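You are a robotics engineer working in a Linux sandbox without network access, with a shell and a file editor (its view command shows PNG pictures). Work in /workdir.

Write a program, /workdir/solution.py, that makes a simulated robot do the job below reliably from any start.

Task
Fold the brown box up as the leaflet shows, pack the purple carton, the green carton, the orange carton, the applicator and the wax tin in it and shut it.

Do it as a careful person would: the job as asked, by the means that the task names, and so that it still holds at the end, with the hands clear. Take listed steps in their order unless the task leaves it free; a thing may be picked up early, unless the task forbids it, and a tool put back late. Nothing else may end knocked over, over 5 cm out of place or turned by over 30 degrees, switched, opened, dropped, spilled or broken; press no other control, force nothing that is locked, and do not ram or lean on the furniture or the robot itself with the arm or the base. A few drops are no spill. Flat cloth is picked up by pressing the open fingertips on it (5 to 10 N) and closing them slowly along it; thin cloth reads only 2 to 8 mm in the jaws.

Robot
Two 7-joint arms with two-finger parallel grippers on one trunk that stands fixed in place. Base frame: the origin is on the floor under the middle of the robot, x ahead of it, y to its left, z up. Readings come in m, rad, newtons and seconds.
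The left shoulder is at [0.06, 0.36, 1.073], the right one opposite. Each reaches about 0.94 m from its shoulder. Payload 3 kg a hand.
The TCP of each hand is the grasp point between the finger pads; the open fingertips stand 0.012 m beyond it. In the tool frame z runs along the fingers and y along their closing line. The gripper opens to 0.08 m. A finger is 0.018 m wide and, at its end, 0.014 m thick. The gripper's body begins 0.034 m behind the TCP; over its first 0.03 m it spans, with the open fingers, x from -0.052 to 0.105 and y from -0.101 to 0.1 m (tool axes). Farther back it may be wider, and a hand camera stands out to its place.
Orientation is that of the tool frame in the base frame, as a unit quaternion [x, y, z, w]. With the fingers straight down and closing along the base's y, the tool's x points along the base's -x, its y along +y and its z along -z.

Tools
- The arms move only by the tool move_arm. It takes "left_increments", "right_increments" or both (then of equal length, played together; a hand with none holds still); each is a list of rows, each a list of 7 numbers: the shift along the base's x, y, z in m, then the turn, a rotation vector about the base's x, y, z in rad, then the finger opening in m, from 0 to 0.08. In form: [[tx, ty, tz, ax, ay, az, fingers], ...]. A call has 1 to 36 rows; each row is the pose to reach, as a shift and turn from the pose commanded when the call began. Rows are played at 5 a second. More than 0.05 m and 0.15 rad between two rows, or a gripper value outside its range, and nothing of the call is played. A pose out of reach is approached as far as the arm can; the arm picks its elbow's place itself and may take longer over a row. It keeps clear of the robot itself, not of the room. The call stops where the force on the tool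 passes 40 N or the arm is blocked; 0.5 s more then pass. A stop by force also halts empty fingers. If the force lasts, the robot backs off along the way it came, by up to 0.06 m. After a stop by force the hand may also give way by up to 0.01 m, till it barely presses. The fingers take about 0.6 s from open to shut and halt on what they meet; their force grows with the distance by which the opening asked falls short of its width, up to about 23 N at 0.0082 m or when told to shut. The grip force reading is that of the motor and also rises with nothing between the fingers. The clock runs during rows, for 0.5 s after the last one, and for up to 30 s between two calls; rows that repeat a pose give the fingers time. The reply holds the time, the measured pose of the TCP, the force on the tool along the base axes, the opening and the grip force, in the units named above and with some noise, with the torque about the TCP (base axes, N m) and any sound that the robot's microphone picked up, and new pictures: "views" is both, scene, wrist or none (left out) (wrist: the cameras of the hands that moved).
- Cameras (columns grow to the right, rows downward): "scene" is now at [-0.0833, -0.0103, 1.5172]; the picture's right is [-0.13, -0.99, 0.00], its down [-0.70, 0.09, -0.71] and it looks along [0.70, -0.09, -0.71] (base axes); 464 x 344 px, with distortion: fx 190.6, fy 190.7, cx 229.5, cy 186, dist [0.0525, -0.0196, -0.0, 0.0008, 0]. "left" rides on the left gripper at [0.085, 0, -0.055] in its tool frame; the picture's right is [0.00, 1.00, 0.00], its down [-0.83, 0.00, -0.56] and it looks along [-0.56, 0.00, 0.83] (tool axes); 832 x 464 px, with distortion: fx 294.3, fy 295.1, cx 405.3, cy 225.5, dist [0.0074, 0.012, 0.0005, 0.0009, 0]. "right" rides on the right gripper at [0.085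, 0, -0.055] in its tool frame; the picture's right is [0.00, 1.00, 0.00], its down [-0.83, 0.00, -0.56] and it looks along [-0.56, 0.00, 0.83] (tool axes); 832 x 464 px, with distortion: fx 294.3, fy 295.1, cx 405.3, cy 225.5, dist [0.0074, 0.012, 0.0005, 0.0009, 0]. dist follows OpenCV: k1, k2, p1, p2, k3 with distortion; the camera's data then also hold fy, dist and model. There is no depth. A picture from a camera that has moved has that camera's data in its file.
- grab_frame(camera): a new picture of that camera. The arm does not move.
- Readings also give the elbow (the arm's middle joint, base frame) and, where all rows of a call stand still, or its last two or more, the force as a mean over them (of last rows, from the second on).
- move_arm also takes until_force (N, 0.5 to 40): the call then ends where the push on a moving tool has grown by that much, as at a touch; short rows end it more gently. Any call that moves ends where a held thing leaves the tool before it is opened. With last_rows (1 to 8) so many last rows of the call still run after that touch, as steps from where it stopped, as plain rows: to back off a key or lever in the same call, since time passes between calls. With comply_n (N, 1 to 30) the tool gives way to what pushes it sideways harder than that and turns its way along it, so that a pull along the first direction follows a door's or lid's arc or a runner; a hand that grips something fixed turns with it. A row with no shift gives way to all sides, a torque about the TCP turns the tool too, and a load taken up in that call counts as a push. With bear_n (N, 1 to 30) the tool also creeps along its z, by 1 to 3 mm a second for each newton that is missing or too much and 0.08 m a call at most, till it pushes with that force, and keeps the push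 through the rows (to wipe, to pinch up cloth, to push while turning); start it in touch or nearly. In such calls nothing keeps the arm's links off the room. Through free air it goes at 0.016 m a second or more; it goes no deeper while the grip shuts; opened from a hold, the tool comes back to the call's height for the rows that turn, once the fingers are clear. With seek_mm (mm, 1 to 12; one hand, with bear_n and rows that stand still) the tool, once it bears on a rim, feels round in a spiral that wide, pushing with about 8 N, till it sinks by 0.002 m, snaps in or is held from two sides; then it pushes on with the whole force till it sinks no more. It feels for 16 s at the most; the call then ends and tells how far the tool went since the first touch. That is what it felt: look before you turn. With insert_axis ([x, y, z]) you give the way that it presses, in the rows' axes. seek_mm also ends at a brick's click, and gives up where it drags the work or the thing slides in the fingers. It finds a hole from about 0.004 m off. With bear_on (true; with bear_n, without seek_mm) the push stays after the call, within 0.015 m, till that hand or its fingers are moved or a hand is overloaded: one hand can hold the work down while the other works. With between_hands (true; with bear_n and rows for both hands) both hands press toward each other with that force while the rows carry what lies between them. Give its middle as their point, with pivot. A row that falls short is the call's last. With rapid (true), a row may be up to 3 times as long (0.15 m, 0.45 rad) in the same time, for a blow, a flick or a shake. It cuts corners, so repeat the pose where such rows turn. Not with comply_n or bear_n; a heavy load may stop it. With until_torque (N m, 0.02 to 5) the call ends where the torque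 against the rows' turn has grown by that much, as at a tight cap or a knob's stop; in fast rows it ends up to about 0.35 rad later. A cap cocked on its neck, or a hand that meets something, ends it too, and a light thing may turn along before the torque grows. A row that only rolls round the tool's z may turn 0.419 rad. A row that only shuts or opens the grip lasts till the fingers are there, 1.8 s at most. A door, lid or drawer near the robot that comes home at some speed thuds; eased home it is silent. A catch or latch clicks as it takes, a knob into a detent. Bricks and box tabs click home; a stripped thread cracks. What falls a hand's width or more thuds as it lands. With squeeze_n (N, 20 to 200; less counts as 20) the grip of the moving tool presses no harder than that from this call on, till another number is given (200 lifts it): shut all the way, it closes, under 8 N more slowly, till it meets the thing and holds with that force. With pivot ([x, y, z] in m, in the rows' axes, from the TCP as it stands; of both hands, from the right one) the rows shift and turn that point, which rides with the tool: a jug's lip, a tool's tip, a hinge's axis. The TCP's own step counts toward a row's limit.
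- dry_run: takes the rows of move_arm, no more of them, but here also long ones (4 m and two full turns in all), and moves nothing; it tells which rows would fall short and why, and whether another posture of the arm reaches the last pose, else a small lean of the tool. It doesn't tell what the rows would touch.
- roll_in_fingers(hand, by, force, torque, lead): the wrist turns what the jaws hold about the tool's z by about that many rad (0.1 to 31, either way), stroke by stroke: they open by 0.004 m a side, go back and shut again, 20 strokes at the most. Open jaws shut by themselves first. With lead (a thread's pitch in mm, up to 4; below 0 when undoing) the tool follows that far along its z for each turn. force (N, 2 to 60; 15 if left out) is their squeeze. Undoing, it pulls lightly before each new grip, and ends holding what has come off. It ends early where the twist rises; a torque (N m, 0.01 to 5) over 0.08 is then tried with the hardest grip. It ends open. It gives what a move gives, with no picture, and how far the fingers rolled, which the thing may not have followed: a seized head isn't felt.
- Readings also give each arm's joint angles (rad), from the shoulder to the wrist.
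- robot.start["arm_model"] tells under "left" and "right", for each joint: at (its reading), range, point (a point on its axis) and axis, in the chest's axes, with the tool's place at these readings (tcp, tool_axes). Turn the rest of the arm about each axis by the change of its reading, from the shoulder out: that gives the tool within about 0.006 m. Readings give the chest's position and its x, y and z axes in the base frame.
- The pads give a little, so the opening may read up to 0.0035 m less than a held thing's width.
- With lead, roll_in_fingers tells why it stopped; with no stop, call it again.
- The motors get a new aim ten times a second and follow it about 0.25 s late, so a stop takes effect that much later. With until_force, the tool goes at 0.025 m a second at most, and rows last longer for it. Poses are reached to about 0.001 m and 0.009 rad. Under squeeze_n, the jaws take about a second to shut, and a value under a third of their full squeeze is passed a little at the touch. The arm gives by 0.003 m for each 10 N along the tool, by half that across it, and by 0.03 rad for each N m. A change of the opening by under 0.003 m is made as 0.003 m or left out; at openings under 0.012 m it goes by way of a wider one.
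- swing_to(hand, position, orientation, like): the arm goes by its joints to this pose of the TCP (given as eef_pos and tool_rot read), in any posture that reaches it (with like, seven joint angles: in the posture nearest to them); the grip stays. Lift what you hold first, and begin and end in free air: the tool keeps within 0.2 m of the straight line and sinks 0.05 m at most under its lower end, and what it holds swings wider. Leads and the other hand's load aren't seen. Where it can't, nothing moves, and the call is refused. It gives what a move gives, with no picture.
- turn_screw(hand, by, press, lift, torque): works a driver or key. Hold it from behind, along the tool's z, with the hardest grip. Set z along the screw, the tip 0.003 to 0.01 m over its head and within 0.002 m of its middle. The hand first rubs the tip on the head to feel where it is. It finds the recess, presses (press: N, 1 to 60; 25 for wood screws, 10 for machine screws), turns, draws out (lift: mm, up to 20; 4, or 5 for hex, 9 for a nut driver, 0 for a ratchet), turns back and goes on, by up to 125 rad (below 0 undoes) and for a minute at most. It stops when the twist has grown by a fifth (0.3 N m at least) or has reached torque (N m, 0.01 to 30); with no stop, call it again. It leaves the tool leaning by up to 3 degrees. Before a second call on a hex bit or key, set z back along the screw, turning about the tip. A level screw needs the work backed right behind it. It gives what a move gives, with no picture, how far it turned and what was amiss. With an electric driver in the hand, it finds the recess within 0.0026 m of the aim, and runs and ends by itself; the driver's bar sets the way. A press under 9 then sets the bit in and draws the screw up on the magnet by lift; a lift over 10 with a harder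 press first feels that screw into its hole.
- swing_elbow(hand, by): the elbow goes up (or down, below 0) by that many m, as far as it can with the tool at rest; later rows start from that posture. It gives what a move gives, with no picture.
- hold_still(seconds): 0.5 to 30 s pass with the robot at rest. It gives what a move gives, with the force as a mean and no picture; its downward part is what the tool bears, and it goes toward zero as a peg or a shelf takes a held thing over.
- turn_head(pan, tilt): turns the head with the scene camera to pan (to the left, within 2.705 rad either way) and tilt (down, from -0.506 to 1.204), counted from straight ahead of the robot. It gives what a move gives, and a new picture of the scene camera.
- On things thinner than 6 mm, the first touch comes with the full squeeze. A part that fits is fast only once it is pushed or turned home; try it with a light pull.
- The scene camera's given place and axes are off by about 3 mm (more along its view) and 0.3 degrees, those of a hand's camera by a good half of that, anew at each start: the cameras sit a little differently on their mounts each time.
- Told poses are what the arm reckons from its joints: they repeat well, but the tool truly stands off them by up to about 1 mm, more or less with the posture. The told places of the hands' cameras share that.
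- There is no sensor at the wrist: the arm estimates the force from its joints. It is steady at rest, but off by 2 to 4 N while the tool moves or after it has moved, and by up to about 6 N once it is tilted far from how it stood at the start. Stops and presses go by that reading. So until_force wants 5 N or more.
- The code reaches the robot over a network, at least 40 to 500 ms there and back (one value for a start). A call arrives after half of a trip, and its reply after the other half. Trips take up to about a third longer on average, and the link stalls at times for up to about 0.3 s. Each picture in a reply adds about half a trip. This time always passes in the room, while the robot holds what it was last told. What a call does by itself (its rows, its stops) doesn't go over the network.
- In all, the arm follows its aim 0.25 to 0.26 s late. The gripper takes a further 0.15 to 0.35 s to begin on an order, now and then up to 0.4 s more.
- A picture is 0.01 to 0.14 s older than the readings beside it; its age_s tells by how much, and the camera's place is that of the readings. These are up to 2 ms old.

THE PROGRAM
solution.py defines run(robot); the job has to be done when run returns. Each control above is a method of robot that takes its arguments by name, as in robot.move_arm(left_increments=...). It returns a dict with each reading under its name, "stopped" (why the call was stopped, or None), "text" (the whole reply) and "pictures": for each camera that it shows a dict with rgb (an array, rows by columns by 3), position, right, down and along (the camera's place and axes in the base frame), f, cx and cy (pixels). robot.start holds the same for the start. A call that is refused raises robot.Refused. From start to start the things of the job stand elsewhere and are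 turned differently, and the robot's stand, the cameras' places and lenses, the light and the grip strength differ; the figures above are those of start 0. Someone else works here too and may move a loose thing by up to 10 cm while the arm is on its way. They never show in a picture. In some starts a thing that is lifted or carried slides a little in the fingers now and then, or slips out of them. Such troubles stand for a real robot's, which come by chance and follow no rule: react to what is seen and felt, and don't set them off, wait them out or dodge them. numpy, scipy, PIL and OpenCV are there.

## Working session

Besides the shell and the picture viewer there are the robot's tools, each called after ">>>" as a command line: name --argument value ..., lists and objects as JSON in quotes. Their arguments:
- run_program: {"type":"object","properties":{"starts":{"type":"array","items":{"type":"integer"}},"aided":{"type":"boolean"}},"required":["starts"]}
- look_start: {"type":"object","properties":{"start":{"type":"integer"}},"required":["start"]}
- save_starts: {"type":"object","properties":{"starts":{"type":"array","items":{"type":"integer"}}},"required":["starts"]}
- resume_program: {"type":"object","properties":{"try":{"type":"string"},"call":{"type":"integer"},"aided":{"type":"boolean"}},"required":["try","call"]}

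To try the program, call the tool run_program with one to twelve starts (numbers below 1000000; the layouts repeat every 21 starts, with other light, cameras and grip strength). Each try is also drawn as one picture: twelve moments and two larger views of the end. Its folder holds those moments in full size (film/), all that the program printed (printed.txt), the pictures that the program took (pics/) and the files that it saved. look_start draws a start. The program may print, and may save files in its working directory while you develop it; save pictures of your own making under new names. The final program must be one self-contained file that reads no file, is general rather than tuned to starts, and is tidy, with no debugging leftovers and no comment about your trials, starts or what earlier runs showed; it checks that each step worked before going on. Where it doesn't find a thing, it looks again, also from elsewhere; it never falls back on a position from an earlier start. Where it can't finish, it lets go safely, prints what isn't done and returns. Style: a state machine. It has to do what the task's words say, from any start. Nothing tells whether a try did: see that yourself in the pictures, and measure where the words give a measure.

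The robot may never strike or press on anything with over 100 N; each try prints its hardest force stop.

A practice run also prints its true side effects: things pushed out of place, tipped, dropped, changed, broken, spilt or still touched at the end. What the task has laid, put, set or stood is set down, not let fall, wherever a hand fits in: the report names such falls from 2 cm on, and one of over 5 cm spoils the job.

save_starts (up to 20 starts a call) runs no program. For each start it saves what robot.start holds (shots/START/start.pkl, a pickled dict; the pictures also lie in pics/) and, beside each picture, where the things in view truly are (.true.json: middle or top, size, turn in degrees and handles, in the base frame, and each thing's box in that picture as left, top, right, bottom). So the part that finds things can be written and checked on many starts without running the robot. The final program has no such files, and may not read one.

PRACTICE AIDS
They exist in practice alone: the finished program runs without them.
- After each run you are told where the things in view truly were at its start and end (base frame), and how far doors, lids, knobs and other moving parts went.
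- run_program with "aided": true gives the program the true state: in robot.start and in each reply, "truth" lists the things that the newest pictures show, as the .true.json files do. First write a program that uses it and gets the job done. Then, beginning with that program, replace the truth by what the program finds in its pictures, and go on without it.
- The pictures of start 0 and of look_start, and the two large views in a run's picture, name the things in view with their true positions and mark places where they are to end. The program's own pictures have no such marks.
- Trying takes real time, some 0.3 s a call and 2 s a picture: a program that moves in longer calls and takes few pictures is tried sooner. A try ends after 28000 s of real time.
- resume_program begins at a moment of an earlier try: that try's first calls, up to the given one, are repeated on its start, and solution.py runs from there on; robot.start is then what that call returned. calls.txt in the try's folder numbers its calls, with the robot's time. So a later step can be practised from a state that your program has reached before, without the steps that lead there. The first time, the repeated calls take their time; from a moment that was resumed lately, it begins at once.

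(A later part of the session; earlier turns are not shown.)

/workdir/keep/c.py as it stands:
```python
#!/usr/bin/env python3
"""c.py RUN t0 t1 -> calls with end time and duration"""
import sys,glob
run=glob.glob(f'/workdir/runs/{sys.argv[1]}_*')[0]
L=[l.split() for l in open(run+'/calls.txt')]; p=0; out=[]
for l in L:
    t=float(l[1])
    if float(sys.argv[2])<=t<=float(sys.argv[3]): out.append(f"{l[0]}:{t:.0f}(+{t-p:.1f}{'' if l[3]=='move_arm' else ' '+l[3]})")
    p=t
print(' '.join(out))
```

```bash
cd /workdir; cat src/c_eyes.py
```

```text
# ---------------------------------------------------------------------------- pictures

STEP, LINE = 0, 1       # the kinds of mark: a step in colour, a dark line
DIRECTIONS = 12
COLOURS = {             # range of hue and least depth of colour
    'wax tin': (-15, 13, 0.4), 'applicator': (13, 48, 0.19), 'purple carton': (45, 92, 0.25),
    'tray': (100, 160, 0.3), 'towel': (160, 205, 0.3), 'green carton': (190, 250, 0.25),
    'orange carton': (-60, -15, 0.48), 'wood': (-100, -54, 0.14),
}


def bell(across, width, along, length=5):
    weights = np.exp(-0.5 * (across / width) ** 2 - 0.5 * (along / length) ** 2).astype(np.float32)
    return weights / weights.sum()


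class View:
    """A picture with the pose of its camera. The mount is the camera's error: m and rad, in its own axes."""

    FOCUS = 0.27    # the mount's error turns the camera about the point this far ahead
    WOOD = (0.13, -0.29)    # the logarithms of the wood's red and blue over its green, in white light
    FINGER = np.array([(0.34, 0.24), (0.64, 0.24), (1.3, 0.9), (0.55, 0.9), (0.34, 0.56)])

    def __init__(self, picture, mount=np.zeros(6)):
        self.told = np.array(picture['position'], float), np.array([picture[k] for k in ('right', 'down', 'along')], float)
        self.lens = np.array([[picture['f'], 0, picture['cx']], [0, picture['fy'], picture['cy']], [0, 0, 1]])
        self.rgb, inside = (cv2.undistort(image, self.lens, np.array(picture['dist'], float))
                            for image in (picture['rgb'], np.full(picture['rgb'].shape[:2], 255, np.uint8)))
        for side in (-1, 1):
            finger = self.FINGER * [side, 1] * self.lens.diagonal()[:2] + self.lens[:2, 2]
            cv2.fillPoly(inside, [finger.astype(np.int32)], 0)
        self.free = cv2.erode(inside, np.ones((9, 9)), borderValue=0) > 250
        self.remount(mount)

    def remount(self, mount):
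        position, axes = self.told
        self.axes = Rot.from_rotvec(mount[3:]).as_matrix() @ axes
        self.position = position + mount[:3] @ axes + self.FOCUS * (axes[2] - self.axes[2])

    def project(self, points):
        seen = (points - self.position) @ (self.lens @ self.axes).T
        return seen[..., :2] / np.maximum(seen[..., 2:], 1e-3)

    def from_above(self, image, xs, ys):
        """An image of this view redrawn on the table top: rows along x, columns along y."""
        pixels = self.project(np.stack(np.broadcast_arrays(xs[:, None], ys[None, :], TABLE), -1)).astype(np.float32)
        return cv2.remap(image.astype(np.uint8), pixels[..., 0], pixels[..., 1], cv2.INTER_NEAREST) > 0

    def spot(self, pixel, z):
        """The point at this height that a pixel shows."""
        ray = np.linalg.solve(self.lens @ self.axes, [*pixel, 1])
        return self.position + ray * (z - self.position[2]) / min(ray[2], -1e-3)

    def brown(self):
        """The pixels that show wood or card."""
        hue, saturation, value = cv2.split(cv2.cvtColor(cv2.blur(self.rgb, (5, 5)), cv2.COLOR_RGB2HSV))
        warm = self.free & (hue > 5) & (hue < 34) & (saturation > 25) & (value > 50)
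        return warm & (saturation > 0.55 * np.percentile(saturation[warm], 85)) if warm.sum() > 5000 else self.free

    def colours(self):
        """The hue and the depth of each pixel's colour. The wood tells the colour of the light."""
        rgb = cv2.GaussianBlur(self.rgb, (3, 3), 0)
        log, clipped = np.log(rgb + np.float32(8)), rgb[..., 0] > 250
        log[clipped & (rgb[..., 1] < 220), 0] += 0.12
        chroma = log[..., [0, 2]] - log[..., [1]]
        wood = self.brown & ~clipped if (self.brown & ~clipped).sum() > 3000 else self.brown
        red, blue = cv2.split(chroma - np.median(chroma[wood], 0) + np.float32(self.WOOD))
        return np.degrees(np.arctan2(blue, red)), np.hypot(red, blue)

    def painted(self, name):
        """The pixels that have the colour of this thing."""
        (hue, depth), (least, most, palest) = self.colours, COLOURS[name]
        return ((hue - least) % 360 < most - least) & (depth > palest) & self.free

    def marks(self):
        """How much each pixel looks like a mark, by kind and direction: sharp maps and spread ones."""
        log = np.log(self.rgb.astype(np.float32) + 12)
        sharp, spread = np.zeros((2, 2, DIRECTIONS, *self.free.shape), np.float32)
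        x, y = np.meshgrid(np.arange(-12, 13), np.arange(-12, 13))
        for k in range(DIRECTIONS):
            c, s = cosd(180 * k / DIRECTIONS), sind(180 * k / DIRECTIONS)
            along, across = x * c + y * s, y * c - x * s
            steps = cv2.filter2D(log, -1, across * (bell(across, 0.8, along) / 0.64 - bell(across, 2.2, along) / 6.9))
            usual = steps[::3, ::3][self.brown[::3, ::3]]
            size = np.linalg.norm(usual, axis=1)
            noise = np.linalg.cholesky(np.cov(usual[size <= np.percentile(size, 90)].T) + np.eye(3) * 0.0004 ** 2)
            step = (cv2.transform(steps, np.linalg.inv(noise)) ** 2).sum(2) / 9
            darker = cv2.filter2D(log[..., 1], -1, bell(across, 4, along) - bell(across, 1.6, along))
            for kind, strength in ((STEP, step), (LINE, (np.maximum(darker, 0) / 0.012) ** 2)):
                mark = np.log1p(np.minimum(strength, 30))
                sharp[kind, k] = (mark - cv2.filter2D(mark, -1, bell(across, 4.5, along, 2))) * self.free
                wide = cv2.dilate(sharp[kind, k], np.ones((5, 5)))
                spread[kind, k] = (wide - cv2.blur(wide, (25, 25))) * self.free
        return sharp, spread

    def match(self, points, tangents, kinds, spread=False):
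        """How well marks at these places in the room fit the picture."""
        if not points.size:
            return np.atleast_2d(points[..., 0])
        pixels = self.project(points)
        run = self.project(points + 0.002 * tangents) - pixels
        direction = np.rint(np.arctan2(run[..., 1], run[..., 0]) * DIRECTIONS / math.pi) % DIRECTIONS
        height, width = self.free.shape
        rows = np.clip(pixels[..., 1], 0, height - 1) + (kinds * DIRECTIONS + direction) * height
        maps = self.marks[spread].reshape(-1, width)
        return cv2.remap(maps, *(np.atleast_2d(a).astype(np.float32) for a in (pixels[..., 0], rows)), cv2.INTER_LINEAR)

    def shows(self, points):
        column, row = np.moveaxis(np.clip(self.project(points), 0, np.array(self.free.shape[::-1]) - 1).astype(int), -1, 0)
        return self.free[row, column]


# ---------------------------------------------------------------------------- the box in the pictures

Marks = collections.namedtuple('Marks', 'points tangents kinds shown')
SLOTS = {               # dark lines: the slots for the tabs, and the gaps round the lid once it is shut
    'base': [((38, -85.3), (75, -85.3)), ((-38, -85.3), (-75, -85.3))],
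    'lid': [((99.7, 150), (99.7, 315)), ((-99.7, 150), (-99.7, 315)), ((-95, 319.3), (95, 319.3))],
}


def pieces(start, end):
    """The middles and directions of short pieces of a line in the flat blank."""
    run = np.subtract(end, start)
    count = max(1, round(np.linalg.norm(run) / 13))
    shares = (np.arange(count) + 0.5) / count
    return [(*(start + share * run), *unit(run)) for share in shares if np.linalg.norm(run) > 6]


def blank_lines():
    """For each panel, the pieces of its cut edges, of its crease and of its slots."""
    lines = {}
    for name, panel in PANELS.items():
        children = [child.outline for child in PANELS.values() if child.parent == name]
        cuts = []
        for start, end in zip(panel.outline, panel.outline[1:]):
            for piece in pieces(start, end):
                inside = (cv2.pointPolygonTest(np.float32(child), piece[:2], True) for child in children)
                if name != 'base' and max(inside, default=-9) < -1:
                    cuts.append(piece)
        crease = pieces(panel.outline[-1], panel.outline[0]) if panel.parent else []
        slots = [piece for start, end in SLOTS.get(name, []) for piece in pieces(start, end)]
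        lines[name] = [np.array(found).reshape(-1, 4) for found in (cuts, crease, slots)]
    return lines


LINES = blank_lines()


def hidden(points, eye, frames):
    """Which of the points lie behind a panel, seen from the eye."""
    behind = np.zeros(points.shape[:2], bool)
    for name, (turn, shift) in frames.items():
        source, target = ((p - shift[:, None]) @ turn - [0, 0, CARD / 2] for p in (eye, points))
        share = target[..., 2:] / (target[..., 2:] - source[..., 2:] + 1e-9)
        hit = (target + share * (source - target))[..., :2]
        corners = cv2.convexHull(np.float32(PANELS[name].outline))[:, 0]
        inward = (np.roll(corners, -1, 0) - corners) @ [[0, 1], [-1, 0]]
        within = (hit @ inward.T > (corners * inward).sum(1)).all(-1)
        behind |= within & (share[..., 0] > 0) & (share[..., 0] < 1) & (np.abs(target[..., 2]) > 2.2)
    return behind


def box_marks(folds, names, eye):
    """The marks that these panels leave in a picture taken from the eye, all in the box's axes."""
    frames, parts = panel_frames(folds), []
    sources = {name: (eye - shift[:, None]) @ turn for name, (turn, shift) in frames.items()}
    count = max(np.size(fold) for fold in folds.values())

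    def add(lines, height, kind, shown, inward=0.0):
        flat = np.column_stack([lines[:, :2], np.full(len(lines), height)]) - inward
        points = np.broadcast_to(flat @ np.swapaxes(turn, 1, 2) + shift[:, None], (count, len(lines), 3))
        tangents = np.broadcast_to(lines[:, 2:] @ np.swapaxes(turn, 1, 2)[:, :2], points.shape)
        parts.append((points, tangents, np.full(points.shape[:2], kind), np.broadcast_to(shown, points.shape[:2])))

    for name in names:
        (turn, shift), (cuts, crease, slots), panel = frames[name], LINES[name], PANELS[name]
        inner_face = sources[name][..., 2] > CARD / 2
        middle = np.mean(panel.outline, 0)
        normals = cuts[:, [3, 2]] * [1, -1]
        normals *= np.sign(((cuts[:, :2] - middle) * normals).sum(1, keepdims=True))
        sight = sources[name] - np.column_stack([cuts[:, :2], np.zeros(len(cuts))])
        cut_face = (sight[..., :2] * normals).sum(-1) > 0.3 * np.linalg.norm(sight, axis=-1)
        add(cuts, CARD, STEP, inner_face | cut_face)
        add(cuts, 0, STEP, ~inner_face | cut_face)
        add(slots, CARD / 2, LINE, inner_face if name == 'base' else turn[:, 2, 2:] < -0.99)
        if panel.parent:
            fold = np.reshape(folds[name], (-1, 1))
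            corner = np.tan(np.radians(np.minimum(fold, 100) / 2))[..., None] * CARD / 2 * [*panel.outward, 0]
            groove = inner_face & (sources[panel.parent][..., 2] > CARD / 2)
            add(crease, CARD, LINE, groove, -corner)
            add(crease, CARD, STEP, groove & (fold > 25), -corner)
            add(crease, 0, STEP, ~inner_face & (fold > 25), corner / 2)
    points, tangents, kinds, shown = (np.concatenate(part, 1) for part in zip(*parts))
    return Marks(points, tangents, kinds, shown & ~hidden(points, eye, frames))


def family(*names):
    """These panels and all that hang on them."""
    found = list(names)
    for name in HINGED:
        if PANELS[name].parent in found and name not in found:
            found.append(name)
    return found


def climb(score, start, spans, rounds=4):
    """Raises the score by scanning one coordinate after the other, over ever shorter spans."""
    best = np.array(start, float)
    for shrink in 0.55 ** np.arange(rounds):
        for step in np.diag(spans) * shrink / 5:
            best = max((best + k * step for k in (0, -1, 1, -2, 2, -3, 3, -4, 4, -5, 5)), key=score)
    return best


class BoxFit:
    """Lays the box over some views until its edges and creases lie on those in the pictures."""

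    FAIR = 0.45     # the least quality of a fit that is believed

    def __init__(self, views, box):
        self.views, self.box = views, Box(*box.origin[:2], box.yaw, box.folds)

    def pose(self):
        return np.array([*self.box.origin[:2], self.box.yaw])

    def shown_marks(self, names, every=1):
        found = [box_marks(self.box.folds, names, self.box.local(view.position)) for view in self.views]
        return [[part[marks.shown][::every] for part in marks[:3]] for marks in found]

    def matches(self, marks, poses, spread=False):
        """For each pose (x, y, yaw) of the box, the match of each mark."""
        poses = np.atleast_2d(poses)
        turns = Rot.from_euler('z', -poses[:, 2:]).as_matrix()
        origins = np.column_stack([poses[:, :2], np.full(len(poses), TABLE)])[:, None]
        return np.hstack([view.match(points @ turns / 1000 + origins, tangents @ turns, kinds, spread)
                          for view, (points, tangents, kinds) in zip(self.views, marks)])

    def search(self, names, reach, swing):
        """Tries all poses within reach (m) and swing of the present one."""
        shifts = np.arange(-reach, reach + 0.001, 0.004)
        grid = np.stack(np.meshgrid(shifts, shifts, [0.0]), -1).reshape(-1, 3) + self.pose()
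        marks, peaks = self.shown_marks(names, 3), []
        for turn in np.radians(np.arange(-swing, swing + 0.1, 1.5)):
            scores = self.matches(marks, grid + [0, 0, turn], True).sum(1)
            peaks += [(scores[k], *(grid[k] + [0, 0, turn])) for k in np.argsort(scores)[-2:]]
        marks = self.shown_marks(names)

        def score(pose):
            return self.matches(marks, pose).sum()

        best = max((climb(score, peak[1:], [0.004, 0.004, 0.018]) for peak in sorted(peaks)[-5:]), key=score)
        self.box = Box(*best, self.box.folds)

    def polish(self):
        marks = self.shown_marks(PANELS)
        best = climb(lambda pose: self.matches(marks, pose).sum(), self.pose(), [0.001, 0.001, 0.005], 3)
        self.box = Box(*best, self.box.folds)

    def calibrate(self, mount):
        """Fits the camera's mount together with the pose, and gives the mount."""
        marks = self.shown_marks(PANELS)

        def score(values):
            for view in self.views:
                view.remount(values[3:])
            return self.matches(marks, values[:3]).sum() - ((values[3:] / 0.003) ** 2).sum()

        best = np.concatenate([self.pose(), mount])
        for _ in range(2):
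            best = climb(score, best, [0.004, 0.004, 0.012] + [0.005] * 3 + [0.006] * 3, 5)
        score(best)
        self.box = Box(*best[:3], self.box.folds)
        return best[3:]

    def scan(self, names, stiffness):
        """Tries all folds of one panel or two. Each degree away from the present fold costs the stiffness."""
        step = 1 if len(names) == 1 else 3
        grids = np.meshgrid(*(self.box.folds[name] + np.arange(-135, 135, step) for name in names))
        possible = np.all([(grid > -9) & (grid < 125) for grid in grids], 0)
        tried = {name: grid[possible] for name, grid in zip(names, grids)}
        scores = -stiffness * sum(np.minimum(np.abs(folds - self.box.folds[name]), 30) for name, folds in tried.items())
        turn = self.box.turn.as_matrix().T
        for view in self.views:
            marks = box_marks({**self.box.folds, **tried}, family(*names), self.box.local(view.position))
            match = view.match(marks.points @ turn / 1000 + self.box.origin, marks.tangents @ turn, marks.kinds)
            scores = scores + (match * marks.shown).sum(1)
        self.box.folds.update({name: float(folds[np.argmax(scores)]) for name, folds in tried.items()})

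    def track(self, moved):
        """Finds the box near where it was, with these panels folded anyhow. Tells whether it did."""
        still = [name for name in PANELS if name not in family(*moved)]
        chains = [[PANELS[name].parent, name] for name in moved if PANELS[name].parent in moved]
        before = self.box
        ajar = [(PANELS, 0.024, 6, gape) for gape in (16, 26, 8) if 'lid' in moved]
        for names, reach, swing, gape in ((still, 0.048, 12, 0), (PANELS, 0.048, 12, 0), *ajar, (still, 0.16, 42, 0)):
            self.box = Box(*before.origin[:2], before.yaw, {**before.folds, 'lid': before.folds['lid'] - gape})
            self.search(names, reach, swing)
            if self.quality(names) > self.FAIR:
                for group in chains + [[name] for name in moved]:
                    self.scan(group, 0.03)
                self.polish()
                for name in HINGED:
                    self.scan([name], 0.1 if name in moved else 1.5)
                self.polish()
                if min(self.quality(PANELS), self.quality(family(*moved) or PANELS)) > self.FAIR:
                    return True
        return False

    def quality(self, names):
        """The mean match of the marks that these panels should leave in the pictures."""
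        marks = self.shown_marks(names)
        seen = sum(view.shows(self.box.origin + self.box.turn.apply(points) / 1000).sum()
                   for view, (points, _, _) in zip(self.views, marks) if len(points))
        return self.matches(marks, self.pose()).sum() / (seen + 10)


# ---------------------------------------------------------------------------- the goods in the pictures

GOODS = {'purple carton': (75, 28, 26), 'green carton': (70, 40, 18), 'orange carton': (80, 26, 20),
         'applicator': (70, 32, 22), 'wax tin': (45, 45, 20)}
TIN = 'wax tin'
Good = collections.namedtuple('Good', 'name foot yaw size')     # the foot is the middle of its underside


def good_corners(name, size):
    """The corners of a good from its foot, mm. Of the tin only the red lid counts."""
    if name == TIN:
        return np.array([(cosd(a) / 2, sind(a) / 2, z) for a in range(0, 360, 15) for z in (0.65, 1)]) * size
    return np.array([(x, y, z) for x in (-0.5, 0.5) for y in (-0.5, 0.5) for z in (0, 1)]) * size


class GoodFit:
    """Lays a good over some views until its outline holds most of its colour and of its label."""

    def __init__(self, views, name):
        self.views, self.name = views, name
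        self.own = [view.painted(name) for view in views]
        self.weights = []
        for view, own in zip(views, self.own):
            other = functools.reduce(np.logical_or, map(view.painted, GOODS))
            green = cv2.blur(view.rgb[..., 1], (5, 5))
            label = (view.colours[1] < 0.17) & (green > 0.7 * np.median(green[view.brown]))
            cases = [own, ~view.free, label, view.painted('tray'), view.painted('wood'), other]
            weights = [1, 0, 0.7 if 'carton' in name else 0.1, -1, -0.2 if 'orange' in name else -1, -0.4]
            self.weights.append(np.select(cases, weights, 0.2).astype(np.float32))

    def blotches(self):
        """Where patches of the good's colour lie."""
        found = []
        for view, own in zip(self.views, self.own):
            _, _, stats, middles = cv2.connectedComponentsWithStats(cv2.erode(own.astype(np.uint8), np.ones((2, 2))))
            for k in 1 + np.argsort(-stats[1:, cv2.CC_STAT_AREA])[:4]:
                spot = view.spot(middles[k], TABLE + 0.02)
                if stats[k, cv2.CC_STAT_AREA] > 25 and all(np.linalg.norm(spot - other) > 0.03 for other in found):
                    found.append(spot)
        return found

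    def cover(self, corners):
        """For each view, the weights within the outline, its pixels in sight and its area."""
        found = np.zeros((len(self.views), 3))
        for k, (view, weights) in enumerate(zip(self.views, self.weights)):
            pixels = np.clip(view.project(corners), -999, 1999)
            (left, top), (right, bottom) = np.maximum([pixels.min(0), pixels.max(0) + 2], 0).astype(int)
            patch = weights[top:bottom, left:right]
            if patch.size:
                hull = cv2.convexHull(np.int32((pixels - [left, top]) * 16))
                inside = patch[cv2.fillConvexPoly(np.zeros(patch.shape, np.uint8), hull, 1, shift=4) > 0]
                found[k] = inside.sum(), np.count_nonzero(inside), cv2.contourArea(hull) / 256
        return found

    def find(self, possible, floor_at):
        """The good that fits best at a possible place, upright or on its side, or None."""
        spots = list(filter(possible, self.blotches()))
        length, width, height = GOODS[self.name]
        tin, tries = self.name == TIN, []
        for size, trust in [((length, width, height), 1.0)] + [((length, height, width), 0.87)] * (width - height > 3 and not tin):
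            corners = good_corners(self.name, size) / 1000
            for spot in spots:

                def cover(pose, corners=corners, z=floor_at(spot)):
                    c, s = cosd(pose[2]), sind(pose[2])
                    return self.cover(corners @ [[c, s, 0], [-s, c, 0], [0, 0, 1]] + [*pose[:2], z])

                def score(pose, cover=cover, trust=trust):
                    return cover(pose)[:, 0].sum() * trust

                for yaw in (0,) if tin else (0, 45, 90, 135):
                    pose = climb(score, [*spot[:2], yaw], [0.025, 0.025, 30], 1)
                    tries.append((score(pose), pose, size, score, cover))
        best, most = None, 0
        for _, pose, size, score, cover in sorted(tries, key=lambda found: -found[0])[:4]:
            pose = climb(score, pose, [0.012, 0.012, 16], 5)
            weight, seen, area = cover(pose).T
            if score(pose) > most and possible(pose):
                whole = ((weight > 0.4 * seen) & (seen > 0.97 * area) & (area > 250)).any()
                best, most = Good(self.name, np.array([*pose[:2], floor_at(pose)]), pose[2], size) if whole else None, score(pose)
        return best


# ---------------------------------------------------------------------------- looking

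Room = collections.namedtuple('Room', 'edge tray towel')


def largest_patch(mask):
    mask = cv2.morphologyEx(mask.astype(np.uint8), cv2.MORPH_OPEN, np.ones((3, 3)))
    count, labels, stats, _ = cv2.connectedComponentsWithStats(mask)
    return labels == 1 + np.argmax(stats[1:, cv2.CC_STAT_AREA]) if count > 1 else mask > 0


def measure_room(views):
    """The table's near edge and the points that the tray and the towel cover."""
    xs, ys = np.arange(0.44, 1.0, 0.002), np.arange(-0.95, 0.45, 0.002)
    grid = np.stack(np.meshgrid(xs, ys, indexing='ij'), -1)
    tray = towel = np.zeros(grid.shape[:2], bool)
    edges = []
    for view in views:
        tray = tray | largest_patch(view.from_above(view.painted('tray'), xs, ys) & (ys > -0.25))
        towel = towel | largest_patch(view.from_above(view.painted('towel'), xs, ys) & (ys < -0.35))
        wood = view.from_above(view.brown, xs, ys).astype(np.uint8)
        first = cv2.morphologyEx(wood, cv2.MORPH_OPEN, np.ones((7, 7))).argmax(0)
        in_sight = view.from_above(view.free, xs, ys)[first - 3, np.arange(len(ys))]
        edges += list(xs[first[(first > 2) & in_sight & (xs[first] < view.position[0])]])
    if len(edges) < 50 or tray.sum() < 2000:
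        raise Setback("the table's edge or the tray is not in sight")
    counts = np.convolve(np.histogram(edges, xs - 0.001)[0], np.ones(3), 'same')
    return Room(xs[np.argmax(counts)], grid[tray], grid[towel])


class Eyes:
    """Takes the wrist cameras where they see best and finds the box and the goods."""

    AHEAD = np.array([1.0, 0, 0])

    def __init__(self, arms):
        self.arms = arms
        self.mount = {LEFT: np.zeros(6), RIGHT: np.zeros(6)}
        self.room = None
        self.views = []     # the latest views of the box

    def view(self, hand):
        return View(self.arms.picture(hand), self.mount[hand])

    def view_from(self, hand, position, heading, slant=22):
        """Takes the hand's camera to a position, slanted from the vertical towards the heading."""
        turn = tool_turn(heading * sind(slant - 34) - UP * cosd(slant - 34), -heading)
        tip = position + turn.apply([-0.085, 0, 0.055 + TIP])
        while stretch(hand, tip, turn) > REACH - 0.015:
            tip += unit((SHOULDER[hand] - tip) * [1, 1, 0]) * 0.005
        self.arms.travel(hand, tip, turn, 80, height=tip[2])
        return self.view(hand)

    def view_box(self, box, x, y, heading):
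        position = box.point(x, y, 0)
        position[2] = max(TABLE + 0.25, box.top() + 0.14)
        return self.view_from(RIGHT, position, box.way(*heading, 0))

    def survey(self):
        """Finds the flat blank, fits the right camera's mount to it and measures the room."""
        wide = []
        for y in (-0.25, -0.05, -0.45):
            wide.append(self.view_from(RIGHT, np.array([0.6, y, TABLE + 0.33]), self.AHEAD, 14))
            fit = BoxFit(wide, Box(0.7, -0.2, math.pi))
            fit.search(PANELS, 0.22, 42)
            if fit.quality(PANELS) > fit.FAIR:
                break
        else:
            raise Setback('the blank is not in sight')
        close = [self.view_box(fit.box, *place) for place in ((80, 60, (-1, 0)), (0, 60, (0, -1)), (-80, 60, (1, 0)))]
        close.append(self.view_from(RIGHT, np.array([0.6, fit.box.origin[1] - 0.33, TABLE + 0.3]), self.AHEAD, 14))
        fit = BoxFit(close, fit.box)
        fit.search(PANELS, 0.012, 3)
        self.mount[RIGHT] = fit.calibrate(np.zeros(6))
        if fit.quality(PANELS) < 0.7:
            self.mount[RIGHT] = np.zeros(6)
            raise Setback('the blank does not lie still')
        self.arms.park(RIGHT)
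        left = self.view_from(LEFT, np.array([0.6, 0.1, TABLE + 0.33]), self.AHEAD, 16)
        self.room = measure_room([*wide, close[-1], left])
        return fit.box

    def look(self, box, focus, moved):
        """The box as it stands now. The views centre on the focus, a Y of the box."""
        self.arms.park(LEFT)
        if self.arms.cramped(RIGHT):
            self.arms.park(RIGHT)
        for places in (((-70, 80, (0, -1)), (80, -40, (-1, 0))), ((60, 130, (0, -1)), (-80, 0, (1, 0)))):
            self.views = [self.view_box(box, x, focus + y, heading) for x, y, heading in places]
            fit = BoxFit(self.views, box)
            if fit.track(moved):
                return fit.box
        raise Setback('the box is not found')

    def find_good(self, name, views, box, near=None):
        tray = cv2.convexHull(np.float32(self.room.tray))

        def floor_at(spot):
            if cv2.pointPolygonTest(tray, (float(spot[0]), float(spot[1])), False) > 0:
                return TABLE + 0.004
            return TABLE + CARD / 1000 * box.holds([*spot[:2], TABLE])

        def possible(spot):
            return (self.room.edge < spot[0] < 1.0 and -0.6 < spot[1] < 0.36
                    and (near is None or np.linalg.norm(spot[:2] - near[:2]) < 0.07))

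        return GoodFit(views, name).find(possible, floor_at)

    def find_goods(self, box):
        """All the goods, in the latest views of the box or else in new ones of the tray."""
        goods = {name: self.find_good(name, self.views, box) for name in GOODS}
        x, y = self.room.tray.mean(0)
        for position in ((x - 0.1, y), (x - 0.2, y - 0.15), (x - 0.15, y + 0.12), None):
            missing = [name for name, good in goods.items() if good is None]
            if not missing:
                return list(goods.values())
            if position is None:
                raise Setback(f'the {missing[0]} is not in sight')
            self.arms.park(RIGHT)
            view = self.view_from(LEFT, np.array([*position, TABLE + 0.28]), self.AHEAD, 22)
            goods.update({name: self.find_good(name, [view], box) for name in missing})
```

```bash
cd /workdir; cat src/z_dev.py src/build.sh dev/l.sh dev/r.sh dev/strokes.py
```

```text
# ============================================================================ DEV SHIM
import json, traceback, time
np.set_printoptions(precision=3, suppress=True, linewidth=160)
TRUE_NAME = {'near side': 'right side', 'far side': 'left side', 'near front ear': 'right front ear', 'near back ear': 'right back ear',
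             'far front ear': 'left front ear', 'far back ear': 'left back ear', 'front': 'front wall', 'ridge': 'wall top', 'inner': 'inner wall',
             'back': 'back wall', 'lid': 'lid', 'flap': 'lid flap', 'near wing': 'right lid wing', 'far wing': 'left lid wing'}
SHORT = dict(zip(TRUE_NAME, 'RS LS RFE RBE LFE LBE FW WT IW BW LID FL RW LW'.split()))
class Dev:
    things = {}; fresh = {}; pics = []; folds = dict.fromkeys(HINGED, 0.0); shown = dict(folds); t = 0; job = None; room = None
def log(*a):
    with open('log.txt', 'a') as f: print(f'{Dev.t:5.0f}', *a, file=f)
def take(rep):
    Dev.t = rep.get('time_s', Dev.t)
    for t in rep.get('truth', []) or []:
        old = Dev.things.get(t['name'])
        if old and t['name'] in list(GOODS) + ['blue goods tray'] and np.linalg.norm(np.subtract(old['centre'], t['centre'])) > 0.003:
            log('   moved', t['name'], old['centre'], '->', t['centre'], t['yaw'], t['tilt'])
        Dev.things[t['name']] = Dev.fresh[t['name']] = t
    for n, tn in TRUE_NAME.items():
        if 'brown box ' + tn in Dev.things: Dev.folds[n] = Dev.things['brown box ' + tn]['now']
def true_box():
    if 'brown box' not in Dev.things: return None
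    b = Dev.things['brown box']; box = Box(*b['centre'][:2], math.radians(b['yaw']), Dev.folds)
    P, Q = [[0, 0]], [b['centre'][:2]]
    F = panel_frames(Dev.folds)
    for n, tn in TRUE_NAME.items():
        t = Dev.fresh.get('brown box ' + tn)
        if t and n in MIDDLE:
            R, s = F[n]; P.append((R[0] @ [*MIDDLE[n], 1.5] + s[0])[:2] / 1000); Q.append(t['centre'][:2])
    if len(P) > 3 and 'brown box' in Dev.fresh and Dev.folds['lid'] < 20:
        P, Q = np.array(P), np.array(Q); p, q = P - P.mean(0), Q - Q.mean(0)
        yaw = math.atan2((p[:, 0] * q[:, 1] - p[:, 1] * q[:, 0]).sum(), (p * q).sum())
        o = Q.mean(0) - Rot.from_euler('z', yaw).as_matrix()[:2, :2] @ P.mean(0)
        box = Box(*o, yaw, Dev.folds)
    return box
MIDDLE = {'near side': (128, 0), 'far side': (-128, 0), 'front': (0, -118), 'back': (0, 118), 'lid': (0, 230.75), 'ridge': (0, -148), 'flap': (0, 339.5)}
def describe(box):
    ch = ' '.join(f'{SHORT[n]}={v:.0f}' for n, v in box.folds.items() if abs(v - Dev.shown[n]) > 1.5)
    Dev.shown.update({n: v for n, v in box.folds.items() if abs(v - Dev.shown[n]) > 1.5})
    return f'({box.origin[0]:.3f},{box.origin[1]:.3f},{math.degrees(wrap(box.yaw - math.pi)):+.1f}) {ch}'
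def record(kind, **more):
    with open('looks.jsonl', 'a') as f:
        f.write(json.dumps({'kind': kind, 't': Dev.t, 'pics': Dev.pics, 'things': Dev.fresh, 'folds': Dev.folds, **more}) + '\n')
    Dev.pics = []
def dump(box): return box and [*map(float, box.origin[:2]), float(box.yaw), dict(box.folds)]
class Spy:
    def __init__(self, robot): self.r = robot; self.start = robot.start; self.Refused = robot.Refused; self.calls = 0
    def __getattr__(self, name):
        def call(**kw):
            rep = getattr(self.r, name)(**kw); self.calls += 1
            if name != 'grab_frame' and not Dev.pics: Dev.fresh = {}
            take(rep)
            if name == 'grab_frame': Dev.pics.append([kw['camera'], [float(v) for v in rep['pictures'][kw['camera']]['position']]])
            if rep['stopped'] and 'as was asked' not in rep['stopped']: log('   STOP', rep['stopped'][:75])
            for l in rep['text'].split('\n'):
                if any(w in l.lower() for w in ('sound', 'click', 'heard', 'thud')): log('   SOUND', l[:120])
            return rep
        return call
_arrived = Arms.arrived
def arrived(self, hand):
    ok = _arrived(self, hand)
    if not ok:
        (tip, turn), (aim, aim_turn) = self.pose(hand), self.aim[hand]
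        log('   short', hand, aim, f'by {np.linalg.norm(tip - aim):.3f} {(turn * aim_turn.inv()).magnitude():.2f} stretch {stretch(hand, aim, aim_turn):.3f} F', self.force(hand).round(), [f.name for f in traceback.extract_stack()[-7:-2]][:4], self.reply[hand + '_joint angles'])
    return ok
Arms.arrived = arrived
_park = Arms.park
def park(self, hand):
    _park(self, hand); q = np.array(self.reply[hand + '_joint angles'])
    if np.abs(q - Dev.parked.get(hand, 9)).max() > 0.3: Dev.parked[hand] = q; log('   parked', hand, q.round(2))
Arms.park = park; Dev.parked = {}
def traced(name):
    f = getattr(Hands, name)
    def g(self, *a, **k):
        log(name, *[x for x in a if isinstance(x, (str, int, float))], *[f'fold {x.fold:.0f} w {x.width}' for x in a if isinstance(x, Crease)], f'call {self.arms.robot.calls}')
        r = f(self, *a, **k)
        if r is not None: log('   ->', r)
        return r
    setattr(Hands, name, g)
for _n in 'pry bend overfold push_side carry sweep_ear tuck_ear pull_front roll_front press_ridge lift_lid raise_back shut_lid press_lid tuck_flap'.split(): traced(_n)
_step_off = Hands.step_off
def step_off(self, crease):
    A = self.arms; f = A.force(RIGHT); roll = self.roll_of(crease); g = A.gap(RIGHT)
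    log(f'   end roll {roll:.1f} inset {-(crease.local(A.tip(RIGHT))[0] - (g / 2 + 9) * cosd(roll)):.1f} gap {g:.1f} grip {A.grip(RIGHT):.0f} F {f @ crease.outward:.0f},{f[2]:.0f}')
    _step_off(self, crease)
Hands.step_off = step_off
_level = Hands.level
def level(self, crease, gap, table, force):
    ok = _level(self, crease, gap, table, force)
    log(f'   level table {table:.2f} roll {self.roll_of(crease):.2f} high {self.height_of(crease, gap / 2) - table:.2f} F {self.arms.force(RIGHT)[2]:.0f} e {(crease.point(crease.width, 0)[0] - Dev.job.eyes.room.edge) * 1000:.0f}')
    return ok
Hands.level = level
def note(self, tag):
    if tag.startswith('lost'): return log('  ', tag[:150])
    if not Dev.things: return log('  ', tag, self.arms.force(RIGHT).round(), self.arms.force(LEFT).round())
    take(self.arms.robot.r.grab_frame(camera='scene'))
    log('  ', tag, describe(true_box()), Dev.things['brown box']['tilt'], self.arms.force(RIGHT).round(), self.arms.force(LEFT).round())
Hands.note = note
def errors(box, names):
    t = true_box()
    if t is None: return ''
    e, y = t.local(box.origin), math.degrees(wrap(box.yaw - t.yaw))
    out = f' E({e[0]:.1f},{e[1]:.1f},{y:.1f})' if np.abs(e).max() > 1.6 or abs(y) > 0.5 else ''
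    return out + ''.join(f' E:{SHORT[n]}{box.folds[n] - t.folds[n]:+.0f}' for n in HINGED if abs(box.folds[n] - t.folds[n]) > (2.5 if n in names else 6)
                         and not (t.folds['front'] > 80 and n in FRONT_EARS + ['ridge', 'inner']))
_track = BoxFit.track
def track(self, moved):
    prior = dump(self.box); ok = _track(self, moved)
    record('box', prior=prior, moved=list(moved), true=dump(true_box()), est=dump(self.box), ok=bool(ok), mount=list(Dev.job.eyes.mount[RIGHT]))
    log('   box' if ok else '   NOBOX', describe(true_box() or self.box) + errors(self.box, moved), f'q{self.quality(PANELS):.2f}')
    return ok
BoxFit.track = track
_survey = Eyes.survey
def survey(self):
    box = _survey(self); room = self.room
    record('survey', true=dump(true_box()), est=dump(box), mount=list(self.mount[RIGHT]))
    log(f'room edge {room.edge:.3f} tray {room.tray.min(0)} {room.tray.max(0)} towel {room.towel[:, 1].max(initial=-1):.3f} mount {(self.mount[RIGHT] * 1000).round(1)}', describe(box) + errors(box, []))
    return box
Eyes.survey = survey
def good_text(g):
    if g is None: return 'None'
    t = Dev.fresh.get(g.name); out = f'{g.name[:3]}({g.foot[0]:.3f},{g.foot[1]:.3f},{wrap(g.yaw, 180):.0f})' + ('S' if g.size != GOODS[g.name] else '')
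    if t:
        e = (g.foot - t['centre'])[:2] * 1000; y = 0 if g.name == TIN else wrap(g.yaw - t['yaw'], 180)
        if np.abs(e).max() > 2.5 or abs(y) > 4 or t['tilt'] > 4: out += f"E({e[0]:.0f},{e[1]:.0f},{y:.0f},t{t['tilt']})"
    return out
_find_goods = Eyes.find_goods
def find_goods(self, box):
    try: goods = _find_goods(self, box)
    finally: record('goods')
    log('   goods', *[good_text(g) for g in goods if 'E(' in good_text(g)], 'in:', *[f'{g.name[:3]}{box.local(g.foot)[:2].round()}' for g in goods if box.holds(g.foot)][-5:] if sum(box.holds(g.foot) for g in goods) > 4 else [sum(box.holds(g.foot) for g in goods)])
    return goods
Eyes.find_goods = find_goods
_find_good = Eyes.find_good
def find_good(self, name, views, box, near=None):
    g = _find_good(self, name, views, box, near)
    if near is not None: record('good', name=name); log('   hover', good_text(g))
    return g
Eyes.find_good = find_good
_pick = Packer.pick
def pick(self, good, grasp):
    log('pick', good.name, grasp.hand, f'pitch {grasp.pitch} open {grasp.opening:.0f} call {self.arms.robot.calls}'); Dev.hand = grasp.hand
    _pick(self, good, grasp)
Packer.pick = pick
def pnote(self, tag, good):
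    A, h = self.arms, Dev.hand; out = f'gap {A.gap(h):.1f} z {(A.tip(h)[2] - TABLE) * 1000:.0f} F {A.force(h)[2]:.0f}'
    if Dev.things:
        take(A.robot.r.grab_frame(camera=h)); t = Dev.things[good.name]; tip, turn = A.pose(h)
        out += f" in hand {(turn.inv().apply(np.array(t['centre']) - tip) * 1000).round()} tilt {t['tilt']}"
    log('  ', tag, out)
Packer.note = pnote
def run(robot):
    take(robot.start); job = Dev.job = Job(Spy(robot))
    try: job.run(); print('END', job.state, Dev.t); log('END', job.state)
    except Exception as e:
        log(traceback.format_exc()[-900:]); print('FAILED', repr(e)[:200])
def restore(job, run, t):
    """the state of the job as it was before time t in an earlier run"""
    import sys; sys.path.insert(0, '/workdir/dev'); import data
    L = data.looks(run); last = [l for l in L if l['t'] <= t and l['kind'] == 'box'][-1]; first = [l for l in L if l['kind'] == 'survey'][-1]
    job.eyes.mount[RIGHT] = np.array(last['mount']); job.box = Box(*last['est']); Dev.folds.update(last['folds']); Dev.things.update(last['things'])
    job.eyes.room = measure_room([View(data.picture(f)) for f in first['files'][:-5] + first['files'][-2:]])
    job.hands.clicked = job.box.folds['front'] > 80
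#!/bin/bash
cd /workdir; if [ "$1" = final ]; then cat src/[a-f]_*.py > solution.py; else cat src/[a-f]_*.py src/z_dev.py $2 > solution.py; fi
python3 -c "import solution"
#!/bin/bash
# l.sh RUN from to : compact log
awk -v a=${2:-0} -v b=${3:-99999} '$1+0>=a && $1+0<=b' /workdir/runs/$1/log.txt | grep -v "^  File\|^    [a-z]\|level\|end roll" | sed -E 's/ call [0-9]+//; s/stopped in row/row/; s/the force on the tool passed its limit.*/40N/; s/ q(0\.[89][0-9]|1\.[0-9]+)$//; s/ +/ /g' | awk '{ if ($2=="box") {$1=""; $2=""; printf " |%s", $0} else printf "\n%s", $0 } END {print ""}' | cut -c1-${W:-200}
#!/bin/bash
# r.sh RUN T STATE UNTIL [extra.py]: builds a solution that goes on from time T of RUN
cd /workdir
cat > tmp/resume.py <<F

def run(robot):
    take(robot.start); job = Dev.job = Job(Spy(robot))
    restore(job, '$1', $2); job.state = State.$3
    if '$4' != 'DONE': job.VISITS[State.$4] = 0
    setup(job)
    try: job.run(); print('END', job.state, Dev.t); log('END', job.state)
    except Exception as e:
        log(traceback.format_exc()[-900:]); print('FAILED', repr(e)[:200])
def setup(job): pass
F
[ -n "$5" ] && cat $5 >> tmp/resume.py
src/build.sh dev tmp/resume.py
python3 dev/c.py $1 $(($2-3)) $(($2+3))
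import sys,glob,re,collections
# one line per run: the strokes on each one-handed panel
for d in sorted(sum((glob.glob(f'/workdir/runs/{a}*') for a in sys.argv[2:]),[])):
    L=open(d+'/log.txt').read().split('\n'); out=collections.defaultdict(list); F=collections.defaultdict(float); cur=None; locked=False
    for l in L:
        w=l.split()
        if len(w)<2: continue
        if w[1] in('pry','bend','overfold'):
            wd=w[w.index('w')+1]
            name='WT' if wd=='58.5' else ('RS' if F['RS']<70 else 'LS') if wd=='53' else 'FL' if w[1]=='overfold' or (w[1]=='bend' and w[2]=='140') or (w[1]=='pry' and F['FL']<60) else 'RW' if F['RW']<float(sys.argv[1]) else 'LW'
            cur=[name,w[1][0],'']
        elif w[1]=='STOP' and cur and 'held' not in l: cur[2]+='!'+re.search(r'row (\d+)',l)[1]
        elif w[1]=='carry': out['carry'].append(1)
        elif w[1] in('box','NOBOX'):
            for k,v in re.findall(r' ([A-Z]+)=(-?\d+)',l): F[k]=float(v)
            if cur: out[cur[0]].append(f"{cur[1]}{F[cur[0]]+(F['IW'] if cur[0]=='WT' else 0):.0f}{cur[2]}"); cur=None
    n=len(out.pop('carry',[]))
    print(d.split('/')[-1],f'carry {n}',*[f"| {k}: {' '.join(v)}" for k,v in out.items()])
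```

```bash
cd /workdir; python3 dev/strokes.py 40 074 081; ls runs | tail -20; cat tmp/watch.py; cat dev/c.py
```

```text
074_start1 carry 7 | RS: p15 b29 | LS: p5 b5!16 b5 b5 b8 b8!1 b30 | WT: p0 p0 p2 p2 p4 p9 b9 b18 b18 b27 b51!27
074_start12 carry 9 | RS: p15 b32 | LS: p0!1 p8 b31 | WT: p0 p3 p8 b8 b16!16 b26 b66 | FL: p14 b37 b43!11 b43!8 b52!11 b52!7 b75 o96 | RW: b50 | LW: p6 b10 b32 b32!9 b32!9 b52!13
074_start21 carry 7 | RS: p11 b29!16 | LS: p14!14 b32 | WT: p4 p8 b8 b8 b14 b14!13 b23 b70 | FL: p5 b7 b7 b31 b73 o96 | RW: b52 | LW: p12 b38 b58
074_start3 carry 7 | RS: p0 p10 b30 | LS: p6 b6 b9 b29 | WT: p6 b6 b6 b17 b27 b66 | FL: p15 b39 b74 o95 | RW: b50 | LW: p9 b32 b52
074_start5 carry 13 | RS: p4 b25 | LS: p2 p16 b32 | WT: p7 b7 b16 b27 b68 | FL: p6 b33 b33!9 b33!7 b70 o70!6 o85!23 o87!19 o87!4 o98 | RW: b25!19 b50 | LW: p5 b13 b22 b33 b52
074_start8 carry 8 | RS: p16 b33 | LS: p11 b32 | WT: p8 b14 b25 b36!19 b42!18 b68 | FL: p14 b36!3 b36!8 b36!7 b74 o85!20 o100 | RW: b49 | LW: p16 b37 b53
081_start2 carry 21 | RS: p10 b10 b30 | LS: p8 b8 b24 | WT: p2 p2 p9 b11 b18 b24 b28 b47!24 b67 | FL: p7 b7 b7 b31 b31!8 b31!8 b33!10 b33!9 b33!7 b33!6 b33!9 b33!7 b33!5 b33!9 b33!7 b33!7 b40!11 b40!7 b41!10 b41!10 b41!9 b41!8 b41!10
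081_start4 carry 14 | RS: p7 b7 b7 b9 b29 | LS: p7 b7 b7 b24 | WT: p6 b6 b6 b6 b6 b6 b6 b6 b7 b7 b7 b7 b7 b7 b7 b7 b7 b7 b7 b7 b7 b7 b7 b7 b7 b7 b7 b7 b7!2 b16 b26 b66 | FL: p14 b37 b73 o102 | RW: b48 | LW: p8 b8 b11 b35 b40!10
081_start42 carry 5 | RS: p5 b13 b33 | LS: p6 b12 b33 | WT: p4 p9 b20 b29 b69 | FL: p6 b30 b30!9 b74 o102 | RW: b50 | LW: p3 p17 b40
081_start6 carry 8 | RS: p0 p16 b16!6 b34 | LS: p15 b31!15 | WT: p8 b19 b26 b67 | FL: p15 b38 b69 o102 | RW: b26 b52 | LW: p11 b35 b54
081_start7 carry 4 | RS: p14 b34 | LS: p9 b29 | WT: p8 b8 b8 b8 b8 b8 b8 b15 b25 b49!27
081_start9 carry 8 | RS: p0 p0 p4 b14 b30 | LS: p3 b11 b30 | WT: p0 p0 p0 p0 p4 p9 b9 b9 b9 b18 b18 b23 b70 | FL: p3 p17 b40 b76 o103 | RW: b49 | LW: p5 b31 b55
074_start12
074_start21
074_start3
074_start5
074_start8
075_start1
076_start1
077_start3
078_start3
079_start1
080_start1
081_start2
081_start4
081_start42
081_start6
081_start7
081_start9
082_start2
083_start2
084_start2

_follow = Arms.follow
def chunked(names, n):
    def follow(self, waypoints, **k):
        caller = [f.name for f in traceback.extract_stack()[-5:-1]]
        if not any(c in names for c in caller) or 'travel' in caller or len(waypoints) > 1: return _follow(self, waypoints, **k)
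        (h, w), = waypoints.items()
        for i in range(0, len(w), n):
            ok = _follow(self, {h: w[i:i + n]}, **k)
            take(self.robot.r.grab_frame(camera='scene')); take(self.robot.r.grab_frame(camera=h))
            b = true_box(); F = Dev.folds
            log(f'   w{i}', ' '.join(f'{SHORT[x]}={F[x]:.0f}' for x in WATCH), 'tip', b.local(self.tip(h)).round(), f'gap {self.gap(h):.0f} grip {self.grip(h):.0f} F', b.turn.inv().apply(self.force(h)).round())
            if not ok: return False
        return True
    Arms.follow = follow
#!/usr/bin/env python3
"""c.py RUN t0 t1 -> calls with end time and duration"""
import sys,glob
run=sorted(glob.glob(f'/workdir/runs/{sys.argv[1]}*'))[0]
L=[l.split() for l in open(run+'/calls.txt')]; p=0; out=[]
for l in L:
    t=float(l[1])
    if float(sys.argv[2])<=t<=float(sys.argv[3]): out.append(f"{l[0]}:{t:.0f}(+{t-p:.1f}{'' if l[3]=='move_arm' else ' '+l[3]})")
    p=t
print(' '.join(out))
```

```bash
cd /workdir; dev/l.sh 081_start7 700 2000 | grep -v " moved" | head -70
```

```text
 |  (0.667,-0.190,+0.3)
 710 bend 130 fold 7 w 58.5 |  (0.665,-0.195,+0.5)
 736 bend 130 fold 8 w 58.5 |  (0.664,-0.200,+0.7)
 762 bend 130 fold 8 w 58.5 |  (0.663,-0.204,+1.0) WT=15
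 788 bend 130 fold 14 w 58.5 |  (0.662,-0.208,+1.4) WT=25
 815 bend 130 fold 24 w 58.5
 831 STOP row 27 (right hand): 40N |  (0.663,-0.224,+1.6) WT=49
 844 carry |  (0.668,-0.191,+0.3)
 875 pull_front |  (0.667,-0.187,+0.6) FW=32 WT=44 RS=84 RBE=44 LS=83 LBE=48
 907 roll_front
 944 short left [ 0.622 -0.099 0.743] by 0.020 0.01 stretch 0.647 F [-0. -2. 0.] ['roll_front', 'set_jaws', 'shift', 'move'] [0.447, 0.997, 0.318, 1.365, -0.363, 0.824, 0.881]
 947 STOP row 2 (left hand): 40N
 953 short left [ 0.622 -0.099 0.743] by 0.011 0.01 stretch 0.647 F [ 0. -3. 0.] ['roll_front', 'set_jaws', 'shift', 'move'] [0.459, 1.0, 0.297, 1.374, -0.346, 0.81, 0.873]
 961 short left [ 0.622 -0.099 0.743] by 0.010 0.01 stretch 0.647 F [ 0. -1. -1.] ['roll_front', 'set_jaws', 'shift', 'move'] [0.476, 1.004, 0.276, 1.361, -0.332, 0.817, 0.862]
 963 STOP row 2 (left hand): 40N
 969 short left [ 0.622 -0.099 0.743] by 0.011 0.01 stretch 0.647 F [ 1. -1. -0.] ['roll_front', 'set_jaws', 'shift', 'move'] [0.489, 0.998, 0.26, 1.363, -0.311, 0.817, 0.857]
 978 short left [ 0.622 -0.099 0.743] by 0.010 0.01 stretch 0.647 F [-1. -1. 0.] ['roll_front', 'set_jaws', 'shift', 'move'] [0.503, 0.998, 0.239, 1.36, -0.297, 0.819, 0.846]
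 980 short left [ 0.622 -0.117 0.832] by 0.021 0.02 stretch 0.670 F [ 0. -1. -1.] ['lock', 'g', 'roll_front', 'move'] [0.581, 0.96, 0.208, 1.234, -0.295, 1.077, 0.88] |  (0.666,-0.194,+1.5) FW=89 WT=7
 996 roll_front
 1003 short left [ 0.619 -0.126 0.822] by 0.189 0.49 stretch 0.674 F [-1. -1. -1.] ['roll_front', 'travel', 'must', 'move'] [-1.695, -0.63, 2.176, 1.908, 0.52, 0.97, -0.218]
 1003 lost SETBACK the left hand did not arrive (out of reach)
 1007 short left [0.576 0.032 1.014] by 0.019 0.00 stretch 0.560 F [-1. -1. -2.] ['run', 'withdraw', 'retreat', 'move'] [-1.485, -0.712, 1.854, 1.82, 0.635, 1.215, -0.298]
 1022 parked right [-2. 1.32 1.84 2.26 -1.21 1.61 -1.27] |  (0.666,-0.194,+1.5)
 1030 roll_front
 1037 short left [ 0.619 -0.123 0.822] by 0.162 0.43 stretch 0.672 F [-5. 5. 0.] ['roll_front', 'travel', 'must', 'move'] [-1.707, -0.695, 2.194, 1.834, 0.569, 0.993, -0.148]
 1037 lost SETBACK the left hand did not arrive (out of reach)
 1041 short left [0.582 0.009 1.005] by 0.028 0.01 stretch 0.574 F [-1. -0. -1.] ['run', 'withdraw', 'retreat', 'move'] [-1.581, -0.71, 1.983, 1.752, 0.604, 1.192, -0.162]
 1044 STOP row 8 (right hand): 40N |  (0.666,-0.194,+1.5)
 1064 roll_front
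 1071 short left [ 0.619 -0.123 0.822] by 0.163 0.43 stretch 0.673 F [-4. 4. -1.] ['roll_front', 'travel', 'must', 'move'] [-1.702, -0.693, 2.19, 1.843, 0.571, 0.983, -0.154]
 1071 lost SETBACK the left hand did not arrive (out of reach)
 1075 short left [0.582 0.01 1.005] by 0.027 0.01 stretch 0.573 F [-0. -1. -3.] ['run', 'withdraw', 'retreat', 'move'] [-1.587, -0.686, 2.002, 1.758, 0.567, 1.18, -0.147]
 1078 STOP row 8 (right hand): 40N |  (0.666,-0.194,+1.5)
 1098 roll_front
 1105 short left [ 0.619 -0.123 0.822] by 0.162 0.43 stretch 0.672 F [-4. 4. -1.] ['roll_front', 'travel', 'must', 'move'] [-1.705, -0.695, 2.192, 1.838, 0.572, 0.986, -0.152]
 1105 lost SETBACK the left hand did not arrive (out of reach)
 1108 short left [0.582 0.009 1.005] by 0.071 0.02 stretch 0.573 F [-8. 2. -4.] ['run', 'withdraw', 'retreat', 'move'] [-1.592, -0.749, 2.035, 1.805, 0.637, 1.094, -0.188] |  (0.666,-0.194,+1.5)
 1131 roll_front
 1139 short left [ 0.619 -0.123 0.822] by 0.160 0.43 stretch 0.672 F [-6. 6. -1.] ['roll_front', 'travel', 'must', 'move'] [-1.707, -0.698, 2.196, 1.834, 0.578, 0.986, -0.152]
 1139 lost SETBACK the left hand did not arrive (out of reach)
 1142 short left [0.583 0.007 1.004] by 0.099 0.00 stretch 0.573 F [-6. 6. -2.] ['run', 'withdraw', 'retreat', 'move'] [-1.7, -0.698, 2.187, 1.831, 0.571, 0.991, -0.14] |  (0.666,-0.194,+1.5)
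 1165 roll_front
 1172 short left [ 0.619 -0.123 0.822] by 0.161 0.43 stretch 0.673 F [-4. 4. -0.] ['roll_front', 'travel', 'must', 'move'] [-1.702, -0.698, 2.187, 1.836, 0.588, 0.988, -0.162]
 1172 lost SETBACK the left hand did not arrive (out of reach)
 1176 short left [0.583 0.008 1.005] by 0.027 0.02 stretch 0.573 F [ 1. -1. -3.] ['run', 'withdraw', 'retreat', 'move'] [-1.621, -0.648, 2.054, 1.761, 0.529, 1.155, -0.117]
 1180 STOP row 8 (right hand): 40N |  (0.666,-0.194,+1.5)
 1199 roll_front
 1206 short left [ 0.619 -0.123 0.822] by 0.162 0.42 stretch 0.672 F [-4. 4. 0.] ['roll_front', 'travel', 'must', 'move'] [-1.71, -0.688, 2.201, 1.841, 0.562, 0.981, -0.145]
 1206 lost SETBACK the left hand did not arrive (out of reach)
 1210 short left [0.582 0.009 1.005] by 0.067 0.02 stretch 0.573 F [-6. 3. -6.] ['run', 'withdraw', 'retreat', 'move'] [-1.59, -0.747, 2.028, 1.799, 0.635, 1.108, -0.185] |  (0.666,-0.194,+1.5)
 1233 roll_front
 1240 short left [ 0.619 -0.123 0.822] by 0.160 0.43 stretch 0.673 F [-4. 3. -1.] ['roll_front', 'travel', 'must', 'move'] [-1.71, -0.691, 2.203, 1.838, 0.565, 0.981, -0.141]
 1240 lost SETBACK the left hand did not arrive (out of reach)
 1243 short left [0.582 0.008 1.005] by 0.099 0.00 stretch 0.573 F [-4. 6. -5.] ['run', 'withdraw', 'retreat', 'move'] [-1.705, -0.689, 2.196, 1.833, 0.557, 0.991, -0.138] |  (0.666,-0.194,+1.5)
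 1267 roll_front
 1274 short left [ 0.619 -0.123 0.822] by 0.162 0.43 stretch 0.672 F [-3. 6. 0.] ['roll_front', 'travel', 'must', 'move'] [-1.705, -0.693, 2.192, 1.841, 0.578, 0.984, -0.157]
 1274 lost SETBACK the left hand did not arrive (out of reach)
 1277 short left [0.582 0.01 1.005] by 0.025 0.01 stretch 0.573 F [ 0. -3. -3.] ['run', 'withdraw', 'retreat', 'move'] [-1.587, -0.688, 1.998, 1.756, 0.576, 1.183, -0.15]
 1281 STOP row 9 (right hand): 40N
 1292 END State.LOCK
```

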